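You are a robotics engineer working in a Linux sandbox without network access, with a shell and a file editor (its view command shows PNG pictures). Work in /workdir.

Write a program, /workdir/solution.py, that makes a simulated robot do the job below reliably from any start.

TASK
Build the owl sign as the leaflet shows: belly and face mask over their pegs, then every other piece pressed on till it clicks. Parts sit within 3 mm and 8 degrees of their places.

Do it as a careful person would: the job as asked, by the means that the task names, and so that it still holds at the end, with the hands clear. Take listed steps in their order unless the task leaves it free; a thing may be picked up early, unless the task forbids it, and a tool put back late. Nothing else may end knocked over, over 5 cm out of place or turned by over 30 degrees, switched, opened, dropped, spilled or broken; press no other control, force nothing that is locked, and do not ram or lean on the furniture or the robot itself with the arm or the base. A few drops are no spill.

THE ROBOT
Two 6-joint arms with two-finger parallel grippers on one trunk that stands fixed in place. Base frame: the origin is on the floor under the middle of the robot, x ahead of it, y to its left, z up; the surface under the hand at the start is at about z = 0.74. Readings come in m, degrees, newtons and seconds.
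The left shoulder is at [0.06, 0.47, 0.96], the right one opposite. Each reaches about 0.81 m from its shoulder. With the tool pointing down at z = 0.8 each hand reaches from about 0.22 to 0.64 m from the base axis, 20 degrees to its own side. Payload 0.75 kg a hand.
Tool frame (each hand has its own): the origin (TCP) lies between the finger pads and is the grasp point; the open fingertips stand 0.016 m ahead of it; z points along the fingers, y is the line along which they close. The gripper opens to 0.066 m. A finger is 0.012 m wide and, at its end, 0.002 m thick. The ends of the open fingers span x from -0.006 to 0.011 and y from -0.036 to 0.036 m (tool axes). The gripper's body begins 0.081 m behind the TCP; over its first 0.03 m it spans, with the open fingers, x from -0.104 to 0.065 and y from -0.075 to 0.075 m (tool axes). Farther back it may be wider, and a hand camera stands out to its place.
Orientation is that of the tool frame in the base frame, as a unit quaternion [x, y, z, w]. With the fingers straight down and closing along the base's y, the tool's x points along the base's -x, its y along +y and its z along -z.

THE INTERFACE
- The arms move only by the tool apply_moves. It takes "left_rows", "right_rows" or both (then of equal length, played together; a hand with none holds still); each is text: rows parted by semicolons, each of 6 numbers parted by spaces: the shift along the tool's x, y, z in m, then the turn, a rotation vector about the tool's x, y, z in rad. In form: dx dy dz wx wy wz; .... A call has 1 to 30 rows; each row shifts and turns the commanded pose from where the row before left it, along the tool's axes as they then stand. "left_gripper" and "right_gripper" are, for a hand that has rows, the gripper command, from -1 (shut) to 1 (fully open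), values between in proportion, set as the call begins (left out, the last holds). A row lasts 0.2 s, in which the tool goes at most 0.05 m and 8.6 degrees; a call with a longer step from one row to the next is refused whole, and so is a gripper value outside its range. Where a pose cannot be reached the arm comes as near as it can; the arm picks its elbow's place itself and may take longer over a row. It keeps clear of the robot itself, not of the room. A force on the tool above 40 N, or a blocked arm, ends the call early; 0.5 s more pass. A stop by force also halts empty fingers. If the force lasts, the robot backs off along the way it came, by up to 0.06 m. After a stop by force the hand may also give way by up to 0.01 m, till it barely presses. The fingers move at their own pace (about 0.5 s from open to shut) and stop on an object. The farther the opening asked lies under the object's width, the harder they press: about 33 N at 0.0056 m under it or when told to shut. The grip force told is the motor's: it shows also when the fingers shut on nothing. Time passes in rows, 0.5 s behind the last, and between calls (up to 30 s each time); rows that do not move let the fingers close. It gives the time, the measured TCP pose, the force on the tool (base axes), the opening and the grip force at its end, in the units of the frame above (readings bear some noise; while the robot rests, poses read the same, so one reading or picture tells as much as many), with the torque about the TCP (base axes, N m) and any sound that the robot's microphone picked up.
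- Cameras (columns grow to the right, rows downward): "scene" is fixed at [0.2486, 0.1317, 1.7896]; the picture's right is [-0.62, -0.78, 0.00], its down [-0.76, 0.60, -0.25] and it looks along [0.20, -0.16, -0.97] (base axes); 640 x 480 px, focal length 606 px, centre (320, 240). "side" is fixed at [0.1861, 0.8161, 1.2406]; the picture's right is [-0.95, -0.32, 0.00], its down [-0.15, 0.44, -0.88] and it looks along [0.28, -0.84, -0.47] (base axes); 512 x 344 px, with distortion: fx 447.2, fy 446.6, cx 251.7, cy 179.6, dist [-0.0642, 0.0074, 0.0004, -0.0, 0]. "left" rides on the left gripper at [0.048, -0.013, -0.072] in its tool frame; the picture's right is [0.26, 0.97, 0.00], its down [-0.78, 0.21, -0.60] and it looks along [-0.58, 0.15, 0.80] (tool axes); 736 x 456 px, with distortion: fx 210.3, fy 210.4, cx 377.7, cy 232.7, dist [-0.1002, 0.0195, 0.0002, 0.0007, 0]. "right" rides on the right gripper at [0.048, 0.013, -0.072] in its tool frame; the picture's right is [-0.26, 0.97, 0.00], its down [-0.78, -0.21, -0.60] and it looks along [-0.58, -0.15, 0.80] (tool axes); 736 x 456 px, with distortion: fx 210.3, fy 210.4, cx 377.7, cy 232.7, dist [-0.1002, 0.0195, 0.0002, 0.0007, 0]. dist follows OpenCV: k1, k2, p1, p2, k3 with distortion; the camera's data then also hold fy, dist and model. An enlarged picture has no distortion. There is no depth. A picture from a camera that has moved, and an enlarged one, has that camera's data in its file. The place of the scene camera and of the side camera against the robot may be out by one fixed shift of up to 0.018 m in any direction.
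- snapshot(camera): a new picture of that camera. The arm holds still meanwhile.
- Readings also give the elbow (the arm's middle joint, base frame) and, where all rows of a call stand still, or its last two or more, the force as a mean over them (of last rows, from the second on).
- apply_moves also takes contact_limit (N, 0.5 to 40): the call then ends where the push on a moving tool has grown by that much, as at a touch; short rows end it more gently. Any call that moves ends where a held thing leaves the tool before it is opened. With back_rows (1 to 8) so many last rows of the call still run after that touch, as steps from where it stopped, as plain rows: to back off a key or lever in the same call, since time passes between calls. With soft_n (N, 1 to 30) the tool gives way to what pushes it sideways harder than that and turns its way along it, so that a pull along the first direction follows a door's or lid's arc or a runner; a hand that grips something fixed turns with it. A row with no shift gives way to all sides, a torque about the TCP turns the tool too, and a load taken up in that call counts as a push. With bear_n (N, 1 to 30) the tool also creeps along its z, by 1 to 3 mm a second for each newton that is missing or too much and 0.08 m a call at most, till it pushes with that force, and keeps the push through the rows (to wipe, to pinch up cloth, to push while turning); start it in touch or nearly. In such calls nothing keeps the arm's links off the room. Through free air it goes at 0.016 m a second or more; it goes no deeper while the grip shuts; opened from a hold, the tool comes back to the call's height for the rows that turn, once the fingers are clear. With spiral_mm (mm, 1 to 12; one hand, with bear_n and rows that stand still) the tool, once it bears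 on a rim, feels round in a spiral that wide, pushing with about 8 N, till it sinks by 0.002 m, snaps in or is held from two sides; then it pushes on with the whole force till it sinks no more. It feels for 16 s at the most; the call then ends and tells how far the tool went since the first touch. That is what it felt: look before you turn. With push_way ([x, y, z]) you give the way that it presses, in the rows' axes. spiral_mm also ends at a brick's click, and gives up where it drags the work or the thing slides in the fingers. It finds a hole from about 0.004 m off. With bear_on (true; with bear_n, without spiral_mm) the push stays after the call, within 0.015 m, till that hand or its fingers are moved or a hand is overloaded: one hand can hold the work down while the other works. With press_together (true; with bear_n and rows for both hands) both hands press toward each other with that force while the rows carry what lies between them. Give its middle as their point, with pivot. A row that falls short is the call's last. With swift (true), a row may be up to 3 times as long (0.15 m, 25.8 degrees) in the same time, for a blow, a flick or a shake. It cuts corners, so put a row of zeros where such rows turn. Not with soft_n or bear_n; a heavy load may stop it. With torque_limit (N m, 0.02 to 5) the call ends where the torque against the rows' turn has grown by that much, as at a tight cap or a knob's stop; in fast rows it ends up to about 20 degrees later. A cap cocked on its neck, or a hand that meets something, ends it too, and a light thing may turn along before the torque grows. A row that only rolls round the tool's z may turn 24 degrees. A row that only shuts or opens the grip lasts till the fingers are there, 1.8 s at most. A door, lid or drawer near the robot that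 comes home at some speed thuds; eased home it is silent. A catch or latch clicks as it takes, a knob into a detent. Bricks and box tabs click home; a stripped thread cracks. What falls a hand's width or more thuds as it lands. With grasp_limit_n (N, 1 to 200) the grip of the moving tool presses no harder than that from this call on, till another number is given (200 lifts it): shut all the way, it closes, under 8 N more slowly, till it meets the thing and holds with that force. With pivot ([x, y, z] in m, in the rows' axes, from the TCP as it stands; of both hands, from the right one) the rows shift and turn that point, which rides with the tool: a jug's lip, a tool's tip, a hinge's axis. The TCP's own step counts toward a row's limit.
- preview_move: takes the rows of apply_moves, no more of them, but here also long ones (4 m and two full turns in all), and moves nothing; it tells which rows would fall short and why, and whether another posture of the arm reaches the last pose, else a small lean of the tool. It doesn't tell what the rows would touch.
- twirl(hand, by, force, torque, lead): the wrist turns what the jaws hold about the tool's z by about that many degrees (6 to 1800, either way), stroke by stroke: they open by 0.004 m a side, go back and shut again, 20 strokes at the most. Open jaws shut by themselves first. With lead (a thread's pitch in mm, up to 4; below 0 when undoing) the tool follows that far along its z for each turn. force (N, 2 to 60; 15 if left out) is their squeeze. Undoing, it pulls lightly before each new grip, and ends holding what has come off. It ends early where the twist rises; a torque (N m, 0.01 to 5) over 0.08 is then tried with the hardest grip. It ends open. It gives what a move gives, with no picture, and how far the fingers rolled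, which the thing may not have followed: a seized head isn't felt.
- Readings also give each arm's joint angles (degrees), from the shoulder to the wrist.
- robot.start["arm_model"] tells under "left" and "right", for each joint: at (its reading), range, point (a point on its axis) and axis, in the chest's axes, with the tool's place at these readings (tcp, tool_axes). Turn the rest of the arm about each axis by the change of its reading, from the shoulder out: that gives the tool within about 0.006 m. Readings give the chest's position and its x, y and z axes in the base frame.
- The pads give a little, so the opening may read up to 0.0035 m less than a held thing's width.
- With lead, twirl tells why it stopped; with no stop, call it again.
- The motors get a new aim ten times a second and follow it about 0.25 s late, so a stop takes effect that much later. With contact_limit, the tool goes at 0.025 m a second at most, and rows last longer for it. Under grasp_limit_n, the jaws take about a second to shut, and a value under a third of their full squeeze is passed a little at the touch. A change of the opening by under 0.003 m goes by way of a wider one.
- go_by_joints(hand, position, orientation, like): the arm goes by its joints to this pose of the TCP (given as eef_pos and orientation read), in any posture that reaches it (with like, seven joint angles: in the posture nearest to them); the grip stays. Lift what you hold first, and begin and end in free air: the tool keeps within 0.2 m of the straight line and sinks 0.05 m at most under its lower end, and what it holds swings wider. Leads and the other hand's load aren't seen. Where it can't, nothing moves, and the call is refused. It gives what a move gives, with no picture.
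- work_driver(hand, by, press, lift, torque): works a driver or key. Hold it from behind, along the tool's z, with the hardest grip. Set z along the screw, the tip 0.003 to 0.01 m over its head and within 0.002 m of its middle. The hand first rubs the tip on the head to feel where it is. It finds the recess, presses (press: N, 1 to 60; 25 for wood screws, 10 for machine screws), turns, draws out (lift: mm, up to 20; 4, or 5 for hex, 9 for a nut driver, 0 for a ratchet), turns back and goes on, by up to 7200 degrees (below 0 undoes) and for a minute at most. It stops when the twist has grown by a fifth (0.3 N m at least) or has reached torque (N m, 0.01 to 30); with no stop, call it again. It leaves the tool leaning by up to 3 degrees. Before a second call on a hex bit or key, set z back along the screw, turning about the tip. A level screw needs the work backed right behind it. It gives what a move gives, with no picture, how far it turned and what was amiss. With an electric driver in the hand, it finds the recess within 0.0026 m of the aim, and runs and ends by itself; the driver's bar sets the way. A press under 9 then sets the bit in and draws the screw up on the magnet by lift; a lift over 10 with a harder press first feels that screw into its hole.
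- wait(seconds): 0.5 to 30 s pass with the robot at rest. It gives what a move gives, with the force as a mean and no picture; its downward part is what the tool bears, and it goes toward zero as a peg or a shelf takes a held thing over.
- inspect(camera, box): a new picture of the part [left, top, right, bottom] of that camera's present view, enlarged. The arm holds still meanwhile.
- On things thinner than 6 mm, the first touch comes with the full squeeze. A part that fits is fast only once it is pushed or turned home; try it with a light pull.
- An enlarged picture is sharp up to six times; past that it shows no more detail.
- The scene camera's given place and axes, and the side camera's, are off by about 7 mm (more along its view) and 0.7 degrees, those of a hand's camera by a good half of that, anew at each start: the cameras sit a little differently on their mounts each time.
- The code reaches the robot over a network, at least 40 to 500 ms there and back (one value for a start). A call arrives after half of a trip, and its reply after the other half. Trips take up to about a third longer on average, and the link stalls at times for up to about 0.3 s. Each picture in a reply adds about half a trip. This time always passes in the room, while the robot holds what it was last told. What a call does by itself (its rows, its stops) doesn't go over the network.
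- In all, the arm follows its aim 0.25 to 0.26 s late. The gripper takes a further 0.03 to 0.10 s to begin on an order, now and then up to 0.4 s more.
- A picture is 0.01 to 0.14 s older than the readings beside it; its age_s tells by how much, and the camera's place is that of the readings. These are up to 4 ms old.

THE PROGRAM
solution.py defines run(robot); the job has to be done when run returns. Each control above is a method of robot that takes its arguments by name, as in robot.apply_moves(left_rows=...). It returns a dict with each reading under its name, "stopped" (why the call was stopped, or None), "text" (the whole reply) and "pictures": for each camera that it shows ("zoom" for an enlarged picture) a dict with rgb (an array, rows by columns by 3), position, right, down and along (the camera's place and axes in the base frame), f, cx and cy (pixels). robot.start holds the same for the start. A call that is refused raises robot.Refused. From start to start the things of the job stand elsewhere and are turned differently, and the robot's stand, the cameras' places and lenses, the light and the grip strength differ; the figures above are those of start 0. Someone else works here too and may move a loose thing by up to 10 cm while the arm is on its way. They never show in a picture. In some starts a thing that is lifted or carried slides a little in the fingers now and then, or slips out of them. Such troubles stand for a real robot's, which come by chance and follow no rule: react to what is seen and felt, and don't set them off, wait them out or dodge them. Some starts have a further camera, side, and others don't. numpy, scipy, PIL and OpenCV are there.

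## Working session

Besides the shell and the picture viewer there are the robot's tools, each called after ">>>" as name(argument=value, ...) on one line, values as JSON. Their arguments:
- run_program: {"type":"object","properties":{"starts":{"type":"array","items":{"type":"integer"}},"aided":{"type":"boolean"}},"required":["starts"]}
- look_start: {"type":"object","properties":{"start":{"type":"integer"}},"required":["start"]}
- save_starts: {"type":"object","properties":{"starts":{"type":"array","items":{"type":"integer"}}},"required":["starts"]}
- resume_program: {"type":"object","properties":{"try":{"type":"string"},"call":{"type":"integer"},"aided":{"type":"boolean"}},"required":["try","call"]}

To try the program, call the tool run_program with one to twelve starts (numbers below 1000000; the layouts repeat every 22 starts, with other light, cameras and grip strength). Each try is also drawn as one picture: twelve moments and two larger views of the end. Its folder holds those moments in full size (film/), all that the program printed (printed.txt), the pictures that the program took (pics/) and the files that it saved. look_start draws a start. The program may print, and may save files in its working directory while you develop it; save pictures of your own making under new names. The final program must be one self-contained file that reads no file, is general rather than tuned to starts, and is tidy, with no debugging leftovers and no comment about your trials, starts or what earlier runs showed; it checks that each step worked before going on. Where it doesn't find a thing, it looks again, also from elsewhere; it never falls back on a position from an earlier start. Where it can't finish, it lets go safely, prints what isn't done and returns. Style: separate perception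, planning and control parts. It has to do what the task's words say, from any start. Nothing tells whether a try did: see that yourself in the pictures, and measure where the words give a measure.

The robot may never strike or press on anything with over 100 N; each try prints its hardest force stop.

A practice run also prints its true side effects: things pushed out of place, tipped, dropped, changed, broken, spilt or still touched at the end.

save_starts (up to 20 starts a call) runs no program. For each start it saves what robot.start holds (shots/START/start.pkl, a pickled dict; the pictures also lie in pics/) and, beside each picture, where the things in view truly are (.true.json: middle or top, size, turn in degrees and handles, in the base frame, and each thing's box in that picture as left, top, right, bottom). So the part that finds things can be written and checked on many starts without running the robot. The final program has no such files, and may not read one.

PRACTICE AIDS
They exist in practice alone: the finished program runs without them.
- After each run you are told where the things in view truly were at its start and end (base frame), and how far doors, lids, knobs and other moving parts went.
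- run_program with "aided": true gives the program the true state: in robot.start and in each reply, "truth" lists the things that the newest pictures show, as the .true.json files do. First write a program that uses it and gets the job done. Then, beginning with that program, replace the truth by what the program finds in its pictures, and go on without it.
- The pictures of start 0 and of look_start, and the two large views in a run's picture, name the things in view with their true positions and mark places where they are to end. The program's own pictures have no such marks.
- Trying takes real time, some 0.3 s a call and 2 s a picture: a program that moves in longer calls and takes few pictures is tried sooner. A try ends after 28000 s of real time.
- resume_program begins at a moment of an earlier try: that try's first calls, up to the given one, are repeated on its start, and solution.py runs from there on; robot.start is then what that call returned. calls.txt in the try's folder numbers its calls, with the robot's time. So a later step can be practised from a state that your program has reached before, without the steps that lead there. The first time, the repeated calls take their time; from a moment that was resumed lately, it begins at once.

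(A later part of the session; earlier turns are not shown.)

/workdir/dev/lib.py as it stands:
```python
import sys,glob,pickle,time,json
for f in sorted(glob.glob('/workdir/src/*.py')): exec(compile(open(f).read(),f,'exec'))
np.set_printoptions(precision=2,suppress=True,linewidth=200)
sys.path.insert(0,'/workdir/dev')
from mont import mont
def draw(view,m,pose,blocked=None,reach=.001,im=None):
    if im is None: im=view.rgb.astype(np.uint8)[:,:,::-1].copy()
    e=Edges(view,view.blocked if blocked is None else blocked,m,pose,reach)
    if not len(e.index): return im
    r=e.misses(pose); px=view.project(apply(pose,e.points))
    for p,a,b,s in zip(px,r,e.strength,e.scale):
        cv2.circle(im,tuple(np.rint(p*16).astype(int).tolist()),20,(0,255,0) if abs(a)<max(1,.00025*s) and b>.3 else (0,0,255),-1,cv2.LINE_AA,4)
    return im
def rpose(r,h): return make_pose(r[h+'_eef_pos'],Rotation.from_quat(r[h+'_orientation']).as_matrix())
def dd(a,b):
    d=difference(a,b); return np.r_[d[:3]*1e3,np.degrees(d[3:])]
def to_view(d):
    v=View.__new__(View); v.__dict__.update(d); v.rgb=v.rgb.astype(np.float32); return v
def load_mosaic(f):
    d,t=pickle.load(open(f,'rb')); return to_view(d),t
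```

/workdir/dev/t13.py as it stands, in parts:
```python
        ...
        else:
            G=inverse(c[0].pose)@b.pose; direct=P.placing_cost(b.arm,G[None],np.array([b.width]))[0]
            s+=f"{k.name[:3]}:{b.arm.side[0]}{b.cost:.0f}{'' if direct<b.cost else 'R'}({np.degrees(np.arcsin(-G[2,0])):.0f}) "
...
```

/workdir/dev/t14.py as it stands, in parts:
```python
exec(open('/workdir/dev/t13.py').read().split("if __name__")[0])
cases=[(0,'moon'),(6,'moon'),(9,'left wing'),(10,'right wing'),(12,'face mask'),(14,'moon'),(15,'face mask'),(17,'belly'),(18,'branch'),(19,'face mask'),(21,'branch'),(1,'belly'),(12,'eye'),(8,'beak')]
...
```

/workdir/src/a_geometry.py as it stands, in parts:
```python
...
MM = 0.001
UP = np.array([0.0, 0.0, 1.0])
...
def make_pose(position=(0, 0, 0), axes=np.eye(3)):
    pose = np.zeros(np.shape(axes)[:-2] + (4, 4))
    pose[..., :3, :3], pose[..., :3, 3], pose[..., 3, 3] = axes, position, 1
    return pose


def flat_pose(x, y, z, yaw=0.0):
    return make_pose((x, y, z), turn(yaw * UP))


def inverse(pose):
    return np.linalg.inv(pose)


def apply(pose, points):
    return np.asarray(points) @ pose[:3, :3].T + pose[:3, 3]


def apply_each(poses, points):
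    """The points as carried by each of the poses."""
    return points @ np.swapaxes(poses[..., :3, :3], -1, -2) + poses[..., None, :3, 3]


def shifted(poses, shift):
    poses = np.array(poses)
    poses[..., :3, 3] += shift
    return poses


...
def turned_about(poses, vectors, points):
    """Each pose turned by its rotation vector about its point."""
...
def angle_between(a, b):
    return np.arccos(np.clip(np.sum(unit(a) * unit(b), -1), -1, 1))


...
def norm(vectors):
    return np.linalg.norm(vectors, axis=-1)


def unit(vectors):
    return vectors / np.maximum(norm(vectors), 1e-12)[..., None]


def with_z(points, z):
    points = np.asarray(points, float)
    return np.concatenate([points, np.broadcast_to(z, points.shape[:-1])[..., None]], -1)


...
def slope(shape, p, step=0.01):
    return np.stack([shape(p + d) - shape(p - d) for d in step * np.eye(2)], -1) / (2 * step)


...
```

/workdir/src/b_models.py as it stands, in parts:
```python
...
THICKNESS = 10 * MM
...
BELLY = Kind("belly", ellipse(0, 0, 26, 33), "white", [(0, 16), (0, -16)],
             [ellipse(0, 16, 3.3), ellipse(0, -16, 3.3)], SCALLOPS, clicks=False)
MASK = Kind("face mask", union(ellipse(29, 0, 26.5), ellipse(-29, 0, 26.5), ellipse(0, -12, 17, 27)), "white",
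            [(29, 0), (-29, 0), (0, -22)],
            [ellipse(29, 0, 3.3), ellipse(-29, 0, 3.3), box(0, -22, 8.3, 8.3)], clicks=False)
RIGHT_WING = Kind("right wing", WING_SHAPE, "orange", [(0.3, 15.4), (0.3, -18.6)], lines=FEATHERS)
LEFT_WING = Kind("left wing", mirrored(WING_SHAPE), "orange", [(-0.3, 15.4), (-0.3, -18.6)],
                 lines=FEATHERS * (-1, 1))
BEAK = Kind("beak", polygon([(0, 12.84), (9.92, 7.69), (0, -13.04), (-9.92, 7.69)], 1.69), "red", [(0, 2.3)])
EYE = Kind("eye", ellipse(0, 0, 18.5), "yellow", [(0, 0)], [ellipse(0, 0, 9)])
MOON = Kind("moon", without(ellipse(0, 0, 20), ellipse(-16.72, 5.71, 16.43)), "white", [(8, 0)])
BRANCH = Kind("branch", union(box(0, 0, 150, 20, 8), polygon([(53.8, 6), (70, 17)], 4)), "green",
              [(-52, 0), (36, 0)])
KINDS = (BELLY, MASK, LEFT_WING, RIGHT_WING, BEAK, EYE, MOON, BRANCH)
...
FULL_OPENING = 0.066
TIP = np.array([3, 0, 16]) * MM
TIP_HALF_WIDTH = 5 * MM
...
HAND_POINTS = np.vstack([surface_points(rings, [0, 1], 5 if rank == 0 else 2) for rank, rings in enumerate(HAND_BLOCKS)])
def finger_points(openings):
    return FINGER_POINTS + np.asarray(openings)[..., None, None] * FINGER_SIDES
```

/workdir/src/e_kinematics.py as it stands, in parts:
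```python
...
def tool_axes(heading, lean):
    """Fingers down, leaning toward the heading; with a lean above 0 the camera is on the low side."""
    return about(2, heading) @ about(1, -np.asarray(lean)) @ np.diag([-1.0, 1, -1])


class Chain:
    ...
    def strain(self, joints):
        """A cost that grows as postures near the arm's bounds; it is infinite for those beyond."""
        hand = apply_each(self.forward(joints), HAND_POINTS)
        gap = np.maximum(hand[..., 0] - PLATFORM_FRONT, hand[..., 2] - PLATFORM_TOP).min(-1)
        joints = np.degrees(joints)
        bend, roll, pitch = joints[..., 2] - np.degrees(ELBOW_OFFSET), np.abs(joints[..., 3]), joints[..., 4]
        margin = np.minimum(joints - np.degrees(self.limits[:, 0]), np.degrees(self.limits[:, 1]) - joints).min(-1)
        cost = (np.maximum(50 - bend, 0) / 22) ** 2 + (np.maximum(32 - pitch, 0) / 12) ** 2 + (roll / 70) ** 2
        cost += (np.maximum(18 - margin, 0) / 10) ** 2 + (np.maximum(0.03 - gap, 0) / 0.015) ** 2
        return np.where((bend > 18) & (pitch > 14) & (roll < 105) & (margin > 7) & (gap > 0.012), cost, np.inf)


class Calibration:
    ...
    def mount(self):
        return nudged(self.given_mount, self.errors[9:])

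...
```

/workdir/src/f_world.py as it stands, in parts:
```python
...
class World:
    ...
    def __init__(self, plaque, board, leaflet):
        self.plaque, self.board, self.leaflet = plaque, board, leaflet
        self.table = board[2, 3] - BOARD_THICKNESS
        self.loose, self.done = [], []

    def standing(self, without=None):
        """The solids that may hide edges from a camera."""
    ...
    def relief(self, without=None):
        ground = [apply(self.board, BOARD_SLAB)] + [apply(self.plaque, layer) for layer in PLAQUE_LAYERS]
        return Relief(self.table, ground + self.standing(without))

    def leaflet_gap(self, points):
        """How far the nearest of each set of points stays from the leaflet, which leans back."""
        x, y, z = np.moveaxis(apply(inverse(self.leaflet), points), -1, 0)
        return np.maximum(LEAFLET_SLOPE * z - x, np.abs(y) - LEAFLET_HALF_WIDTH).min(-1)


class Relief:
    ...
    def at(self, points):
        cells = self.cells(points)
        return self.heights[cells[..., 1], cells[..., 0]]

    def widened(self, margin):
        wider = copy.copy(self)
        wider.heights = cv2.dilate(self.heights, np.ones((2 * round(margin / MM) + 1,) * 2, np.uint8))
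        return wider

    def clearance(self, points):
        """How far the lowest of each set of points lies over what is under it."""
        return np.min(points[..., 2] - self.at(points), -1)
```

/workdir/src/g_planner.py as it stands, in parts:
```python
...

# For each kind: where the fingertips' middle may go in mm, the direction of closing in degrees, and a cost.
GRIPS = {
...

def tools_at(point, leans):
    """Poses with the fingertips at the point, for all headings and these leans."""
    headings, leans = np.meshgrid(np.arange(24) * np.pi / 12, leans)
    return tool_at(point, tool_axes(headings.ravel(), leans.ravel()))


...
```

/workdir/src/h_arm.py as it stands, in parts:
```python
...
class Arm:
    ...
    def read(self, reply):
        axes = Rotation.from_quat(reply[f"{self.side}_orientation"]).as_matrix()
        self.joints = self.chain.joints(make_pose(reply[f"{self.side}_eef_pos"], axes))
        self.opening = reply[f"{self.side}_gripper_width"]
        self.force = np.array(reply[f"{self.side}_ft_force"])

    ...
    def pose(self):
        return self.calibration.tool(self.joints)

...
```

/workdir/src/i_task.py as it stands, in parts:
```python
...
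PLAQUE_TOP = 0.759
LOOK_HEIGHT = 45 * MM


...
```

```bash
cd /workdir && tail -28 runs/020_start4/out.txt | cut -c1-220; ls runs/020_start4/film runs/020_start4/pics | head -60; tail -5 runs/020_start4/calls.txt | cut -c1-300
```

```text
  32   97.8 plaque see_plaque<calibrate<run sup 0.99 n 674 e 0.23 moved [ 0.1  0.   0.4  0.1 -0.   0. ] 0.2s
  32   97.8 learn 1.3 [ 0.3  0.   0.  -1.  -0.1 -2.8] [11.3  0.4 -1.  -3.8  0.7  0.8] [ 0.4 -0.5 -0. ]
  32   97.8 pick belly cost 6.6 left q [  2.  54.  71. -49.  54. -80.] tip [ 0.   0.  -1.2] lean -39 w 54.5 0.6s
  35  113.4  mv r park<travel<take p [ 250.6 -530.4 1020.8] err [ 0.6 -0.4  0.8  0.7 -1.1  0.4] F [2.1 0.1 0.3] w 66.1
  36  119.2  mv l travel<take<fetch p [625.1 367.8 795.1] err [ -5.5   3.2 -13.6  -0.1   1.7   0.2] F [-2.9 -0.3  1.7] w 66.1
  37  119.2 piece belly see_piece<take<fetch merit 1.26 moved [-4.1 -0.6  3.4 -1.4  2.6 -1.6] at [630.1 352.  757.8] tilt 0.0 0.2s
  37  119.2 pick belly cost 5.1 left q [  2.  53.  73. -50.  54. -76.] tip [ 0.   0.  -3.4] lean -40 w 54.5 0.6s
  38  121.7  mv l approach<take<fetch p [628.9 363.5 785.1] err [ 2.4 -0.6  3.4  0.2 -0.2  0. ] F [0.7 0.1 1.2] w 66.1
  39  123.1  cr l approach<take err [-0.5 -0.8  1.8  0.1 -0.2  0. ] F [-0.6  0.1  1. ] w 66.1
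  40  124.6  cr l lower<take err [-2.7 -1.  -1.7  0.1  0.5 -0.2] F [-3.  -0.1  0.9] w 66.1
  41  125.8  cr l lower<take err [-0.1 -0.3  1.8  0.3  0.1  0. ] F [-3.2  0.5  1.8] w 66.1
  42  126.8  cr l lower<take err [ 0.8 -0.1 -0.1  0.3  0.1  0. ] F [-4.  -0.7  1.3] w 66.1
  43  128.5   TEXT ['stopped in row 5 (left hand): the held thing left the tool; the commanded pose is now the measured one'] stopped in row 5 (left hand): the held thing left the tool; the commanded pose is now the meas
  43  128.5  grip l take<fetch<run p [633.6 371.5 770.6] F [-0.1 -0.7  1.1] w 0.0 24.2
  43  128.5 Traceback (most recent call last):
  File "solution.py", line 1606, in run
    try: _run(Spy(robot))
         ~~~~^^^^^^^^^^^^
  File "solution.py", line 1500, in run
    arm, load = b.fetch(piece, place)
                ~~~~~~~^^^^^^^^^^^^^^
  File "solution.py", line 1470, in fetch
    arm, load = self.take(piece, place)
                ~~~~~~~~~^^^^^^^^^^^^^^
  File "solution.py", line 1448, in take
    raise Setback(f"the fingers missed the {piece.kind.name}")
<run_path>.Setback: the fingers missed the belly

runs/020_start4/film:
00_0s.png
01_21s.png
02_30s.png
03_48s.png
04_60s.png
05_67s.png
06_81s.png
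07_87s.png
08_98s.png
09_112s.png
10_119s.png
11_129s.png

runs/020_start4/pics:
000_left.json
000_left.png
000_right.json
000_right.png
000_scene.json
000_scene.png
000_side.json
000_side.png
004_zoom.json
004_zoom.png
005_zoom.json
005_zoom.png
006_zoom.json
006_zoom.png
007_zoom.json
007_zoom.png
011_zoom.json
011_zoom.png
014_zoom.json
014_zoom.png
018_zoom.json
018_zoom.png
022_zoom.json
022_zoom.png
024_zoom.json
024_zoom.png
033_zoom.json
033_zoom.png
036_zoom.json
036_zoom.png
039_zoom.json
039_zoom.png
042_zoom.json
042_zoom.png
045_zoom.json
045_zoom.png
053_zoom.json
053_zoom.png
39 123.1 s apply_moves
40 124.6 s apply_moves
41 125.8 s apply_moves
42 126.8 s apply_moves
43 128.5 s apply_moves
```

View /workdir/runs/020_start4/o0037_piece.jpg

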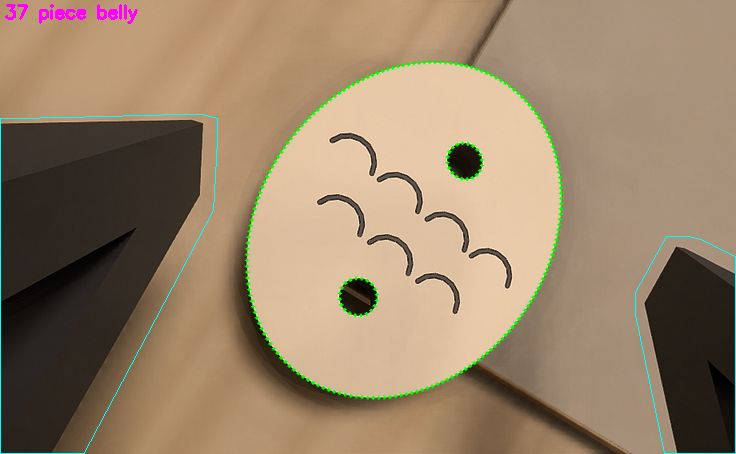

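```bash
cd /workdir && cp -r src dev/src_020 && python3 - <<'E'
import re
p='src/e_kinematics.py'; s=open(p).read()
s=s.replace("""        cost = (np.maximum(50 - bend, 0) / 22) ** 2 + (np.maximum(32 - pitch, 0) / 12) ** 2 + (roll / 70) ** 2
        cost += (np.maximum(18 - margin, 0) / 10) ** 2 + (np.maximum(0.03 - gap, 0) / 0.015) ** 2
        return np.where((bend > 18) & (pitch > 14) & (roll < 105) & (margin > 7) & (gap > 0.012), cost, np.inf)""",
"""        cost = (np.maximum(50 - bend, 0) / 22) ** 2 + (np.maximum(32 - pitch, 0) / 11) ** 2 + (roll / 70) ** 2
        cost += (np.maximum(14 - margin, 0) / 6) ** 2 + (np.maximum(0.03 - gap, 0) / 0.012) ** 2
        return np.where((bend > 16) & (pitch > 11) & (roll < 105) & (margin > 3) & (gap > 0.012), cost, np.inf)""")
open(p,'w').write(s)

p='src/g_planner.py'; s=open(p).read()
a=s.index("# For each kind: where"); b=s.index("def tools_at")
s=s[:a]+'''def skewed(grips, skews):
    """The grips, and the same turned to either side; closing fingers turn the piece back into line."""
    return grips + [(point, angle + side * skew, cost + 1 + (skew / 15) ** 2)
                    for point, angle, cost in grips for skew in skews for side in (-1, 1)]


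# For each kind: where the fingertips may go in mm, the direction of closing in degrees, and a cost.
GRIPS = {
    BELLY: [((0, 0), angle, (angle / 14) ** 2) for angle in range(-24, 25, 8)],
    MASK: [((29 * side, 0), 90 + side * angle, max(0, abs(angle - 15) - 15) / 15)
           for side in (-1, 1) for angle in range(-15, 60, 8)],
    RIGHT_WING: skewed([((-0.5, y), 0, abs(y - 6) / 12) for y in (-8, -2, 6, 11)], (12, 24)),
    LEFT_WING: skewed([((0.5, y), 0, abs(y - 6) / 12) for y in (-8, -2, 6, 11)], (12, 24)),
    BEAK: [((-0.9 * side, 3.2), -25.6 * side, 0) for side in (-1, 1)] + [((0, 7.2), 0, 0.4), ((0, 0), 90, 1.0)],
    EYE: [((0, 0), angle, 0) for angle in range(0, 180, 15)],
    MOON: [((9, -3.1), 161.1 + angle, (angle / 14) ** 2) for angle in range(-24, 25, 12)]
    + [((0, 0), 71.1 + angle, 0.3 + (angle / 18) ** 2) for angle in range(-24, 25, 8)],
    BRANCH: skewed([((x, 0), 90, (x / 55) ** 2) for x in (-62, -45, -30, -15, 0, 15, 30, 40)], (12, 24, 36)),
}
LEANS = np.radians(np.arange(-40, 51, 5))
FINGER_ROOM = 5 * MM
TRAVEL_ROOM = 20 * MM
LOOK_HEIGHT = 45 * MM
REGRASP_COST = 3.0


def tool_at(tip, axes):
    """The tool's pose with the middle of its fingertips at this point."""
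    return make_pose(tip - axes @ TIP, axes)


class Grasps:
    """All ways to hold a kind of piece: the tool's pose in the piece's frame, the width to span and a cost."""

    def __init__(self, kind):
        depths = (8 * MM, 6.5 * MM) if kind is BELLY else (8 * MM,)
        grasps = [self.grasp(kind, *grip, heading, lean, depth)
                  for grip, heading, lean, depth in itertools.product(GRIPS[kind], (0, np.pi), LEANS, depths)]
        usable = [grasp for grasp in grasps if grasp[1] < FULL_OPENING - 8 * MM]
        self.poses, self.widths, self.costs = map(np.array, zip(*usable))

    @staticmethod
    def grasp(kind, point, angle, cost, heading, lean, depth):
        """Leaning fingers grip near their tips' low corner, and their low edges cross the piece's rim behind it."""
        frame, axes = flat_pose(*np.multiply(point, MM), 0, np.radians(angle - 90)), tool_axes(heading, lean)
        downhill = np.copysign(1, lean) * axes[:, 0]
        tip = -downhill * min(abs(lean), 0.6) * 5 * MM
        tip[2] = TIP_HALF_WIDTH * abs(downhill[2]) - depth
        ring = apply(inverse(frame), kind.ring)
        along = (ring[:, 0] - tip[0]) * np.sign(downhill[0])
        gripped = ring[np.abs(along) < TIP_HALF_WIDTH, 1]
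        passed = ring[(along > -TIP_HALF_WIDTH) & (along < TIP_HALF_WIDTH + 0.8 * depth * np.tan(abs(lean) + 0.3)), 1]
        tip[1] = (passed.max() + passed.min()) / 2
        cost += 0.5 * (lean / 0.5) ** 2 + (np.ptp(passed) - np.ptp(gripped)) / (3 * MM) + (8 * MM - depth) / (3 * MM)
        return frame @ tool_at(tip, axes), np.ptp(passed), cost


GRASPS = {kind: Grasps(kind) for kind in KINDS}


def opening_for(width):
    return np.minimum(width + 2 * FINGER_ROOM, FULL_OPENING)


def release_height(kind):
    """How far over its seat a piece may be let go."""
    return {BELLY: 4 * MM, MASK: 5 * MM}.get(kind, 2 * MM)


class Pick:
    """A planned grasp: which arm, the tool's pose, the width it closes on, and the cost of the whole step."""

    def __init__(self, cost=np.inf, arm=None, pose=None, width=0.0):
        self.cost, self.arm, self.pose, self.width = cost, arm, pose, width


class Planner:
    """Chooses how to bring one piece to its place, given the table as it is."""

    def __init__(self, world, arms, piece, place):
        self.world, self.arms, self.piece, self.kind = world, arms, piece, piece.kind
        yaws = np.arange(24) * np.pi / 12 if self.kind is EYE else [0.0]
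        self.places = np.array([place @ flat_pose(0, 0, 0, yaw) for yaw in yaws])
        self.relief = world.relief(without=piece)
        self.near, self.far = self.relief.widened(2 * MM), self.relief.widened(8 * MM)
        self.grasps = GRASPS[self.kind]

    def hand_cost(self, arm, poses):
        """The cost of the arm's posture and of the room left under the hand."""
        cost = arm.strain(poses)
        usable = np.isfinite(cost)
        hand = apply_each(poses[usable], HAND_POINTS)
        room = np.minimum(self.far.clearance(hand), self.world.leaflet_gap(hand) - 5 * MM)
        cost[usable] = (np.maximum(cost[usable], arm.strain(shifted(poses[usable], LOOK_HEIGHT * UP)))
                        + np.where(room > 2 * MM, (np.maximum(0.02 - room, 0) / 0.01) ** 2, np.inf))
        return cost

    @staticmethod
    def sight_cost(arm, poses, normal):
        slant = angle_between(poses[..., :3, :3] @ (arm.mount[:3, 3] - TIP), normal)
        return (np.maximum(slant - 0.6, 0) / 0.5) ** 2 + 30 * np.maximum(slant - 1.2, 0)

    def placing_cost(self, arm, grasps, widths):
        """The cost of putting the piece on, for each of its equal places and each grasp."""
        poses = shifted((self.world.plaque @ self.places)[:, None] @ grasps, release_height(self.kind) * UP)
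        cost = self.hand_cost(arm, poses) + 1.5 * self.sight_cost(arm, poses, UP)
        usable = np.isfinite(cost)
        fingers = apply_each(poses[usable], finger_points(np.broadcast_to(widths, cost.shape)[usable] + 3 * MM))
        dip, close = (np.maximum(-relief.clearance(fingers), 0) / MM for relief in (self.relief, self.near))
        cost[usable] += np.where(dip < 3, dip + 0.15 * close, np.inf)
        return cost

    def picking(self, arm):
        """For each grasp, the tool's best pose at the piece as it lies, and its cost."""
        grasps, normal = self.grasps, self.piece.pose[:3, 2]
        fingers = finger_points(opening_for(grasps.widths))
        best_cost, best_poses = np.full(len(grasps.costs), np.inf), self.piece.pose @ grasps.poses
        for step in (0, -4 * MM, 4 * MM):
            poses = self.piece.pose @ grasps.poses
            rolls = np.cross(poses[:, :3, 1], normal) * np.arcsin(step / grasps.widths)[:, None]
            poses = shifted(turned_about(poses, rolls, apply_each(poses, TIP[None])[:, 0]), abs(step) / 2 * normal)
            rise = np.maximum(1.5 * MM - self.near.clearance(apply_each(poses, fingers)), 0)
            poses = shifted(poses, rise[:, None] * UP)
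            cost = np.where(rise + abs(step) < 5.5 * MM, ((rise + abs(step)) / MM) ** 2 / 6, np.inf)
            cost += grasps.costs + self.hand_cost(arm, poses) + 0.3 * self.sight_cost(arm, poses, normal)
            better = cost < best_cost
            best_cost[better], best_poses[better] = cost[better], poses[better]
        for failed in self.world.failed_grasps[self.kind]:
            best_cost += 3 * np.exp(-(angle_between(grasps.poses[:, :3, 1], failed[:3, 1]) / 0.2) ** 2
                                    - (angle_between(grasps.poses[:, :3, 2], failed[:3, 2]) / 0.3) ** 2)
        return best_poses, best_cost

    @functools.cached_property
    def onward_costs(self):
        return {arm: self.placing_cost(arm, self.grasps.poses, self.grasps.widths).min(0) for arm in self.arms}

    @functools.cached_property
    def rests(self):
        """Free, flat places for the piece to lie, and the cost of going on from each."""
        grid = np.stack(np.meshgrid(np.arange(0.27, 0.64, 0.03), np.arange(-0.42, 0.43, 0.04)), -1).reshape(-1, 2)
        spots = with_z(grid, self.relief.at(grid) + THICKNESS)
        spots = spots[spots[:, 2] < self.world.board[2, 3] + THICKNESS + MM]
        turns = np.array([flat_pose(0, 0, 0, yaw) @ make_pose(-self.kind.middle) for yaw in np.arange(12) * np.pi / 6])
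        poses = np.concatenate([shifted(turns, spot) for spot in spots])
        ring = self.kind.ring[::3]
        around = np.vstack([ring + margin * unit(with_z(slope(self.kind.shape, ring[:, :2] / MM), 0.0))
                            for margin in (-8 * MM, 0, 8 * MM, 16 * MM, 24 * MM)])
        heights = self.relief.at(apply_each(poses, around)) - poses[:, None, 2, 3] + THICKNESS
        poses = poses[(heights.max(1) < MM) & (heights[:, :3 * len(ring)].min(1) > -MM)]
        cost = np.full(len(poses), 5 * REGRASP_COST)
        for arm, onward in self.onward_costs.items():
            total = onward + self.grasps.costs
            for index in np.argsort(total)[:8]:
                cost = np.minimum(cost, total[index] + self.hand_cost(arm, poses @ self.grasps.poses[index]))
        return poses, cost + 2 * (norm(poses[:, :2, 3] - self.piece.pose[:2, 3])
                                  + norm(poses[:, :2, 3] - self.world.plaque[:2, 3]))

    def best_rest(self, arm, grasp):
        """The best place to lay the piece down when it is held like this, and the cost from there on."""
        poses, onward = self.rests
        cost = onward + self.hand_cost(arm, poses @ grasp)
        return (cost.min(), poses[np.argmin(cost)]) if len(cost) else (np.inf, None)

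    def pick(self, favourite=None):
        """The best grasp, for bringing the piece straight to its place or by way of a rest."""
        options, best = [], Pick()
        for arm in self.arms:
            poses, cost = self.picking(arm)
            if favourite is not None:
                turning = angle_between(poses[:, :3, 0], favourite.pose[:3, 0])
                cost += np.minimum(2 * turning, 1.5) if arm is favourite.arm else 3
            options.append((arm, poses, cost))
            total = cost + self.onward_costs[arm]
            index = np.argmin(total)
            if total[index] < best.cost:
                best = Pick(total[index], arm, poses[index], self.grasps.widths[index])
        for arm, poses, cost in options:
            for index in np.argsort(cost)[:10]:
                if cost[index] + REGRASP_COST < best.cost:
                    total = cost[index] + REGRASP_COST + self.best_rest(arm, self.grasps.poses[index])[0]
                    if total < best.cost:
                        best = Pick(total, arm, poses[index], self.grasps.widths[index])
        return best


'''+s[b:]
open(p,'w').write(s)
p='src/f_world.py'; s=open(p).read()
s=s.replace("        self.loose, self.done = [], []\n","        self.loose, self.done = [], []\n        self.failed_grasps = {kind: [] for kind in KINDS}\n")
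open(p,'w').write(s)
p='src/i_task.py'; s=open(p).read()
s=s.replace("LOOK_HEIGHT = 45 * MM\n","")
open(p,'w').write(s)
p='dev/t13.py'; s=open(p).read()
s=s.replace("np.array([b.width]))[0]","np.array([b.width])).min()")
s=s.replace("""({np.degrees(np.arcsin(-G[2,0])):.0f}) \"""","""({np.degrees(np.arcsin(-G[2,0])):.0f}{',%.0f'%np.degrees(np.arctan2(G[1,1],G[0,1])%np.pi) if b.cost>9 else ''}) \"""")
open(p,'w').write(s)
E
time python3 dev/t13.py
```

```text
0 bel:l3(-5) fac:l0(-5) lef:l4(-5) rig:r0(-10) bea:r0(-10) eye:r0(-20) eye:r0(-10) moo:l4(-25) bra:r0(5)  2.7s
1 bel:l14R(45,16) fac:l4R(-0) lef:l3(-30) rig:r1(-5) bea:r4R(-25) eye:r0(-20) eye:r0(-10) moo:r2(-25) bra:r0(-5)  3.5s
2 bel:l1(-15) fac:l5R(5) lef:l0(-10) rig:r4R(10) bea:r1(-30) eye:r3(-40) eye:r1(-35) moo:l7R(0) bra:r4R(-20)  3.5s
3 bel:l5(-25) fac:l8R(-0) lef:l1(-30) rig:r0(-20) bea:r5R(-10) eye:r2(-40) eye:r1(-30) moo:l11R(-35,71) bra:r4R(-25)  3.4s
4 bel:l6(-40) fac:l0(-15) lef:l4R(-10) rig:r1(-35) bea:l1(-25) eye:r1(-20) eye:r1(-30) moo:l6R(-20) bra:r2(-10)  2.7s
5 bel:l7(5) fac:l5R(-25) lef:l0R(-0) rig:r4R(-5) bea:l4R(-10) eye:r4R(-15) eye:r2(-40) moo:l5(-30) bra:r1(-20)  3.5s
6 bel:l6R(10) fac:l7R(-0) lef:r6R(-30) rig:r0R(-0) bea:r0(-15) eye:r0(-20) eye:r2(-40) moo:l12R(40,95) bra:r3(-5)  3.0s
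7 bel:l6R(10) fac:l0(-15) lef:l2(-30) rig:r7(-30) bea:r2(-30) eye:r2(-35) eye:r4(-40) moo:l3(-35) bra:r0(-10)  2.7s
8 bel:l1R(-15) fac:l6R(-25) lef:l0(-10) rig:r3(-15) bea:l8R(40) eye:r3(-40) eye:r1(-35) moo:l6R(-10) bra:r1(-5)  3.7s
9 bel:l5R(-0) fac:l1(-25) lef:l15R(50,0) rig:r0(-0) bea:r0(-15) eye:r0R(-0) eye:r8R(50) moo:l0(10) bra:r0(10)  3.8s
10 bel:l3(15) fac:l0(-0) lef:l6R(-35) rig:r12(-30,156) bea:r1(-30) eye:r1(-30) eye:r1(-35) moo:l7(-35) bra:r0(5)  3.6s
11 bel:l3(-25) fac:l5R(-15) lef:l1(-25) rig:r1(-25) bea:r2(-35) eye:r5R(-0) eye:r1(-35) moo:l6R(-10) bra:r1(-10)  3.0s
12 bel:l3(-25) **face m NONE pickinf place0** lef:l1(-20) rig:r2(-0) bea:r1(-20) eye:r7(40) eye:r1(-20) moo:l5R(-10) bra:r1(-0)  2.9s
13 bel:l2(-25) fac:l2(-30) lef:l2(-35) rig:r3(-30) bea:r5(-30) eye:r1(-30) eye:r0(-20) moo:l3(-30) bra:r5R(10)  2.8s
14 bel:l1(-15) fac:l2(-25) lef:l0(-10) rig:r1(-15) bea:r5(-35) eye:r7(40) eye:r1(-35) moo:l13R(50,173) bra:r2(-5)  2.8s
15 bel:l6R(10) fac:l16R(45,115) lef:l3(-35) rig:r0R(-0) bea:r5R(35) eye:r2(-30) eye:r0(-5) moo:l5R(10) bra:r0R(-0)  4.8s
16 bel:l1(-15) fac:l1(-30) lef:l0(-10) rig:r4R(10) bea:r5R(-15) eye:l1(-25) eye:r1(-35) moo:l10R(35,63) bra:r0(-10)  3.8s
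17 bel:l14R(45,8) fac:l5(-30) lef:l1(-20) rig:r2(-0) bea:r5R(-40) eye:r0(5) eye:r0(-15) moo:l1(-10) bra:r6R(-0)  4.4s
18 bel:l2(-25) fac:l5(-30) lef:r4R(-0) rig:r5R(-0) bea:r5R(-10) eye:r5R(-0) eye:r3(-40) moo:l8R(10) **branch NONE pickinf place0**  6.3s
19 bel:l4(-35) **face m NONE pickinf place1** lef:l2(-35) rig:r2(-30) bea:r1(-35) eye:r6(40) eye:r1(-35) moo:l6R(5) bra:r0(-10)  3.5s
20 bel:l6(-0) fac:l4(-25) lef:l0(5) rig:r1(-20) bea:r2(20) eye:r1(-35) eye:r1(-30) moo:l0(-10) bra:r0R(-0)  2.8s
21 bel:l1(-10) fac:l1(-25) lef:l0(-10) rig:r2(-20) bea:r5R(-20) eye:r3(-40) eye:r1(-35) moo:l5R(10) bra:r6R(-5)  3.6s
real	1m26.373s
user	1m22.834s
sys	0m3.356s
```

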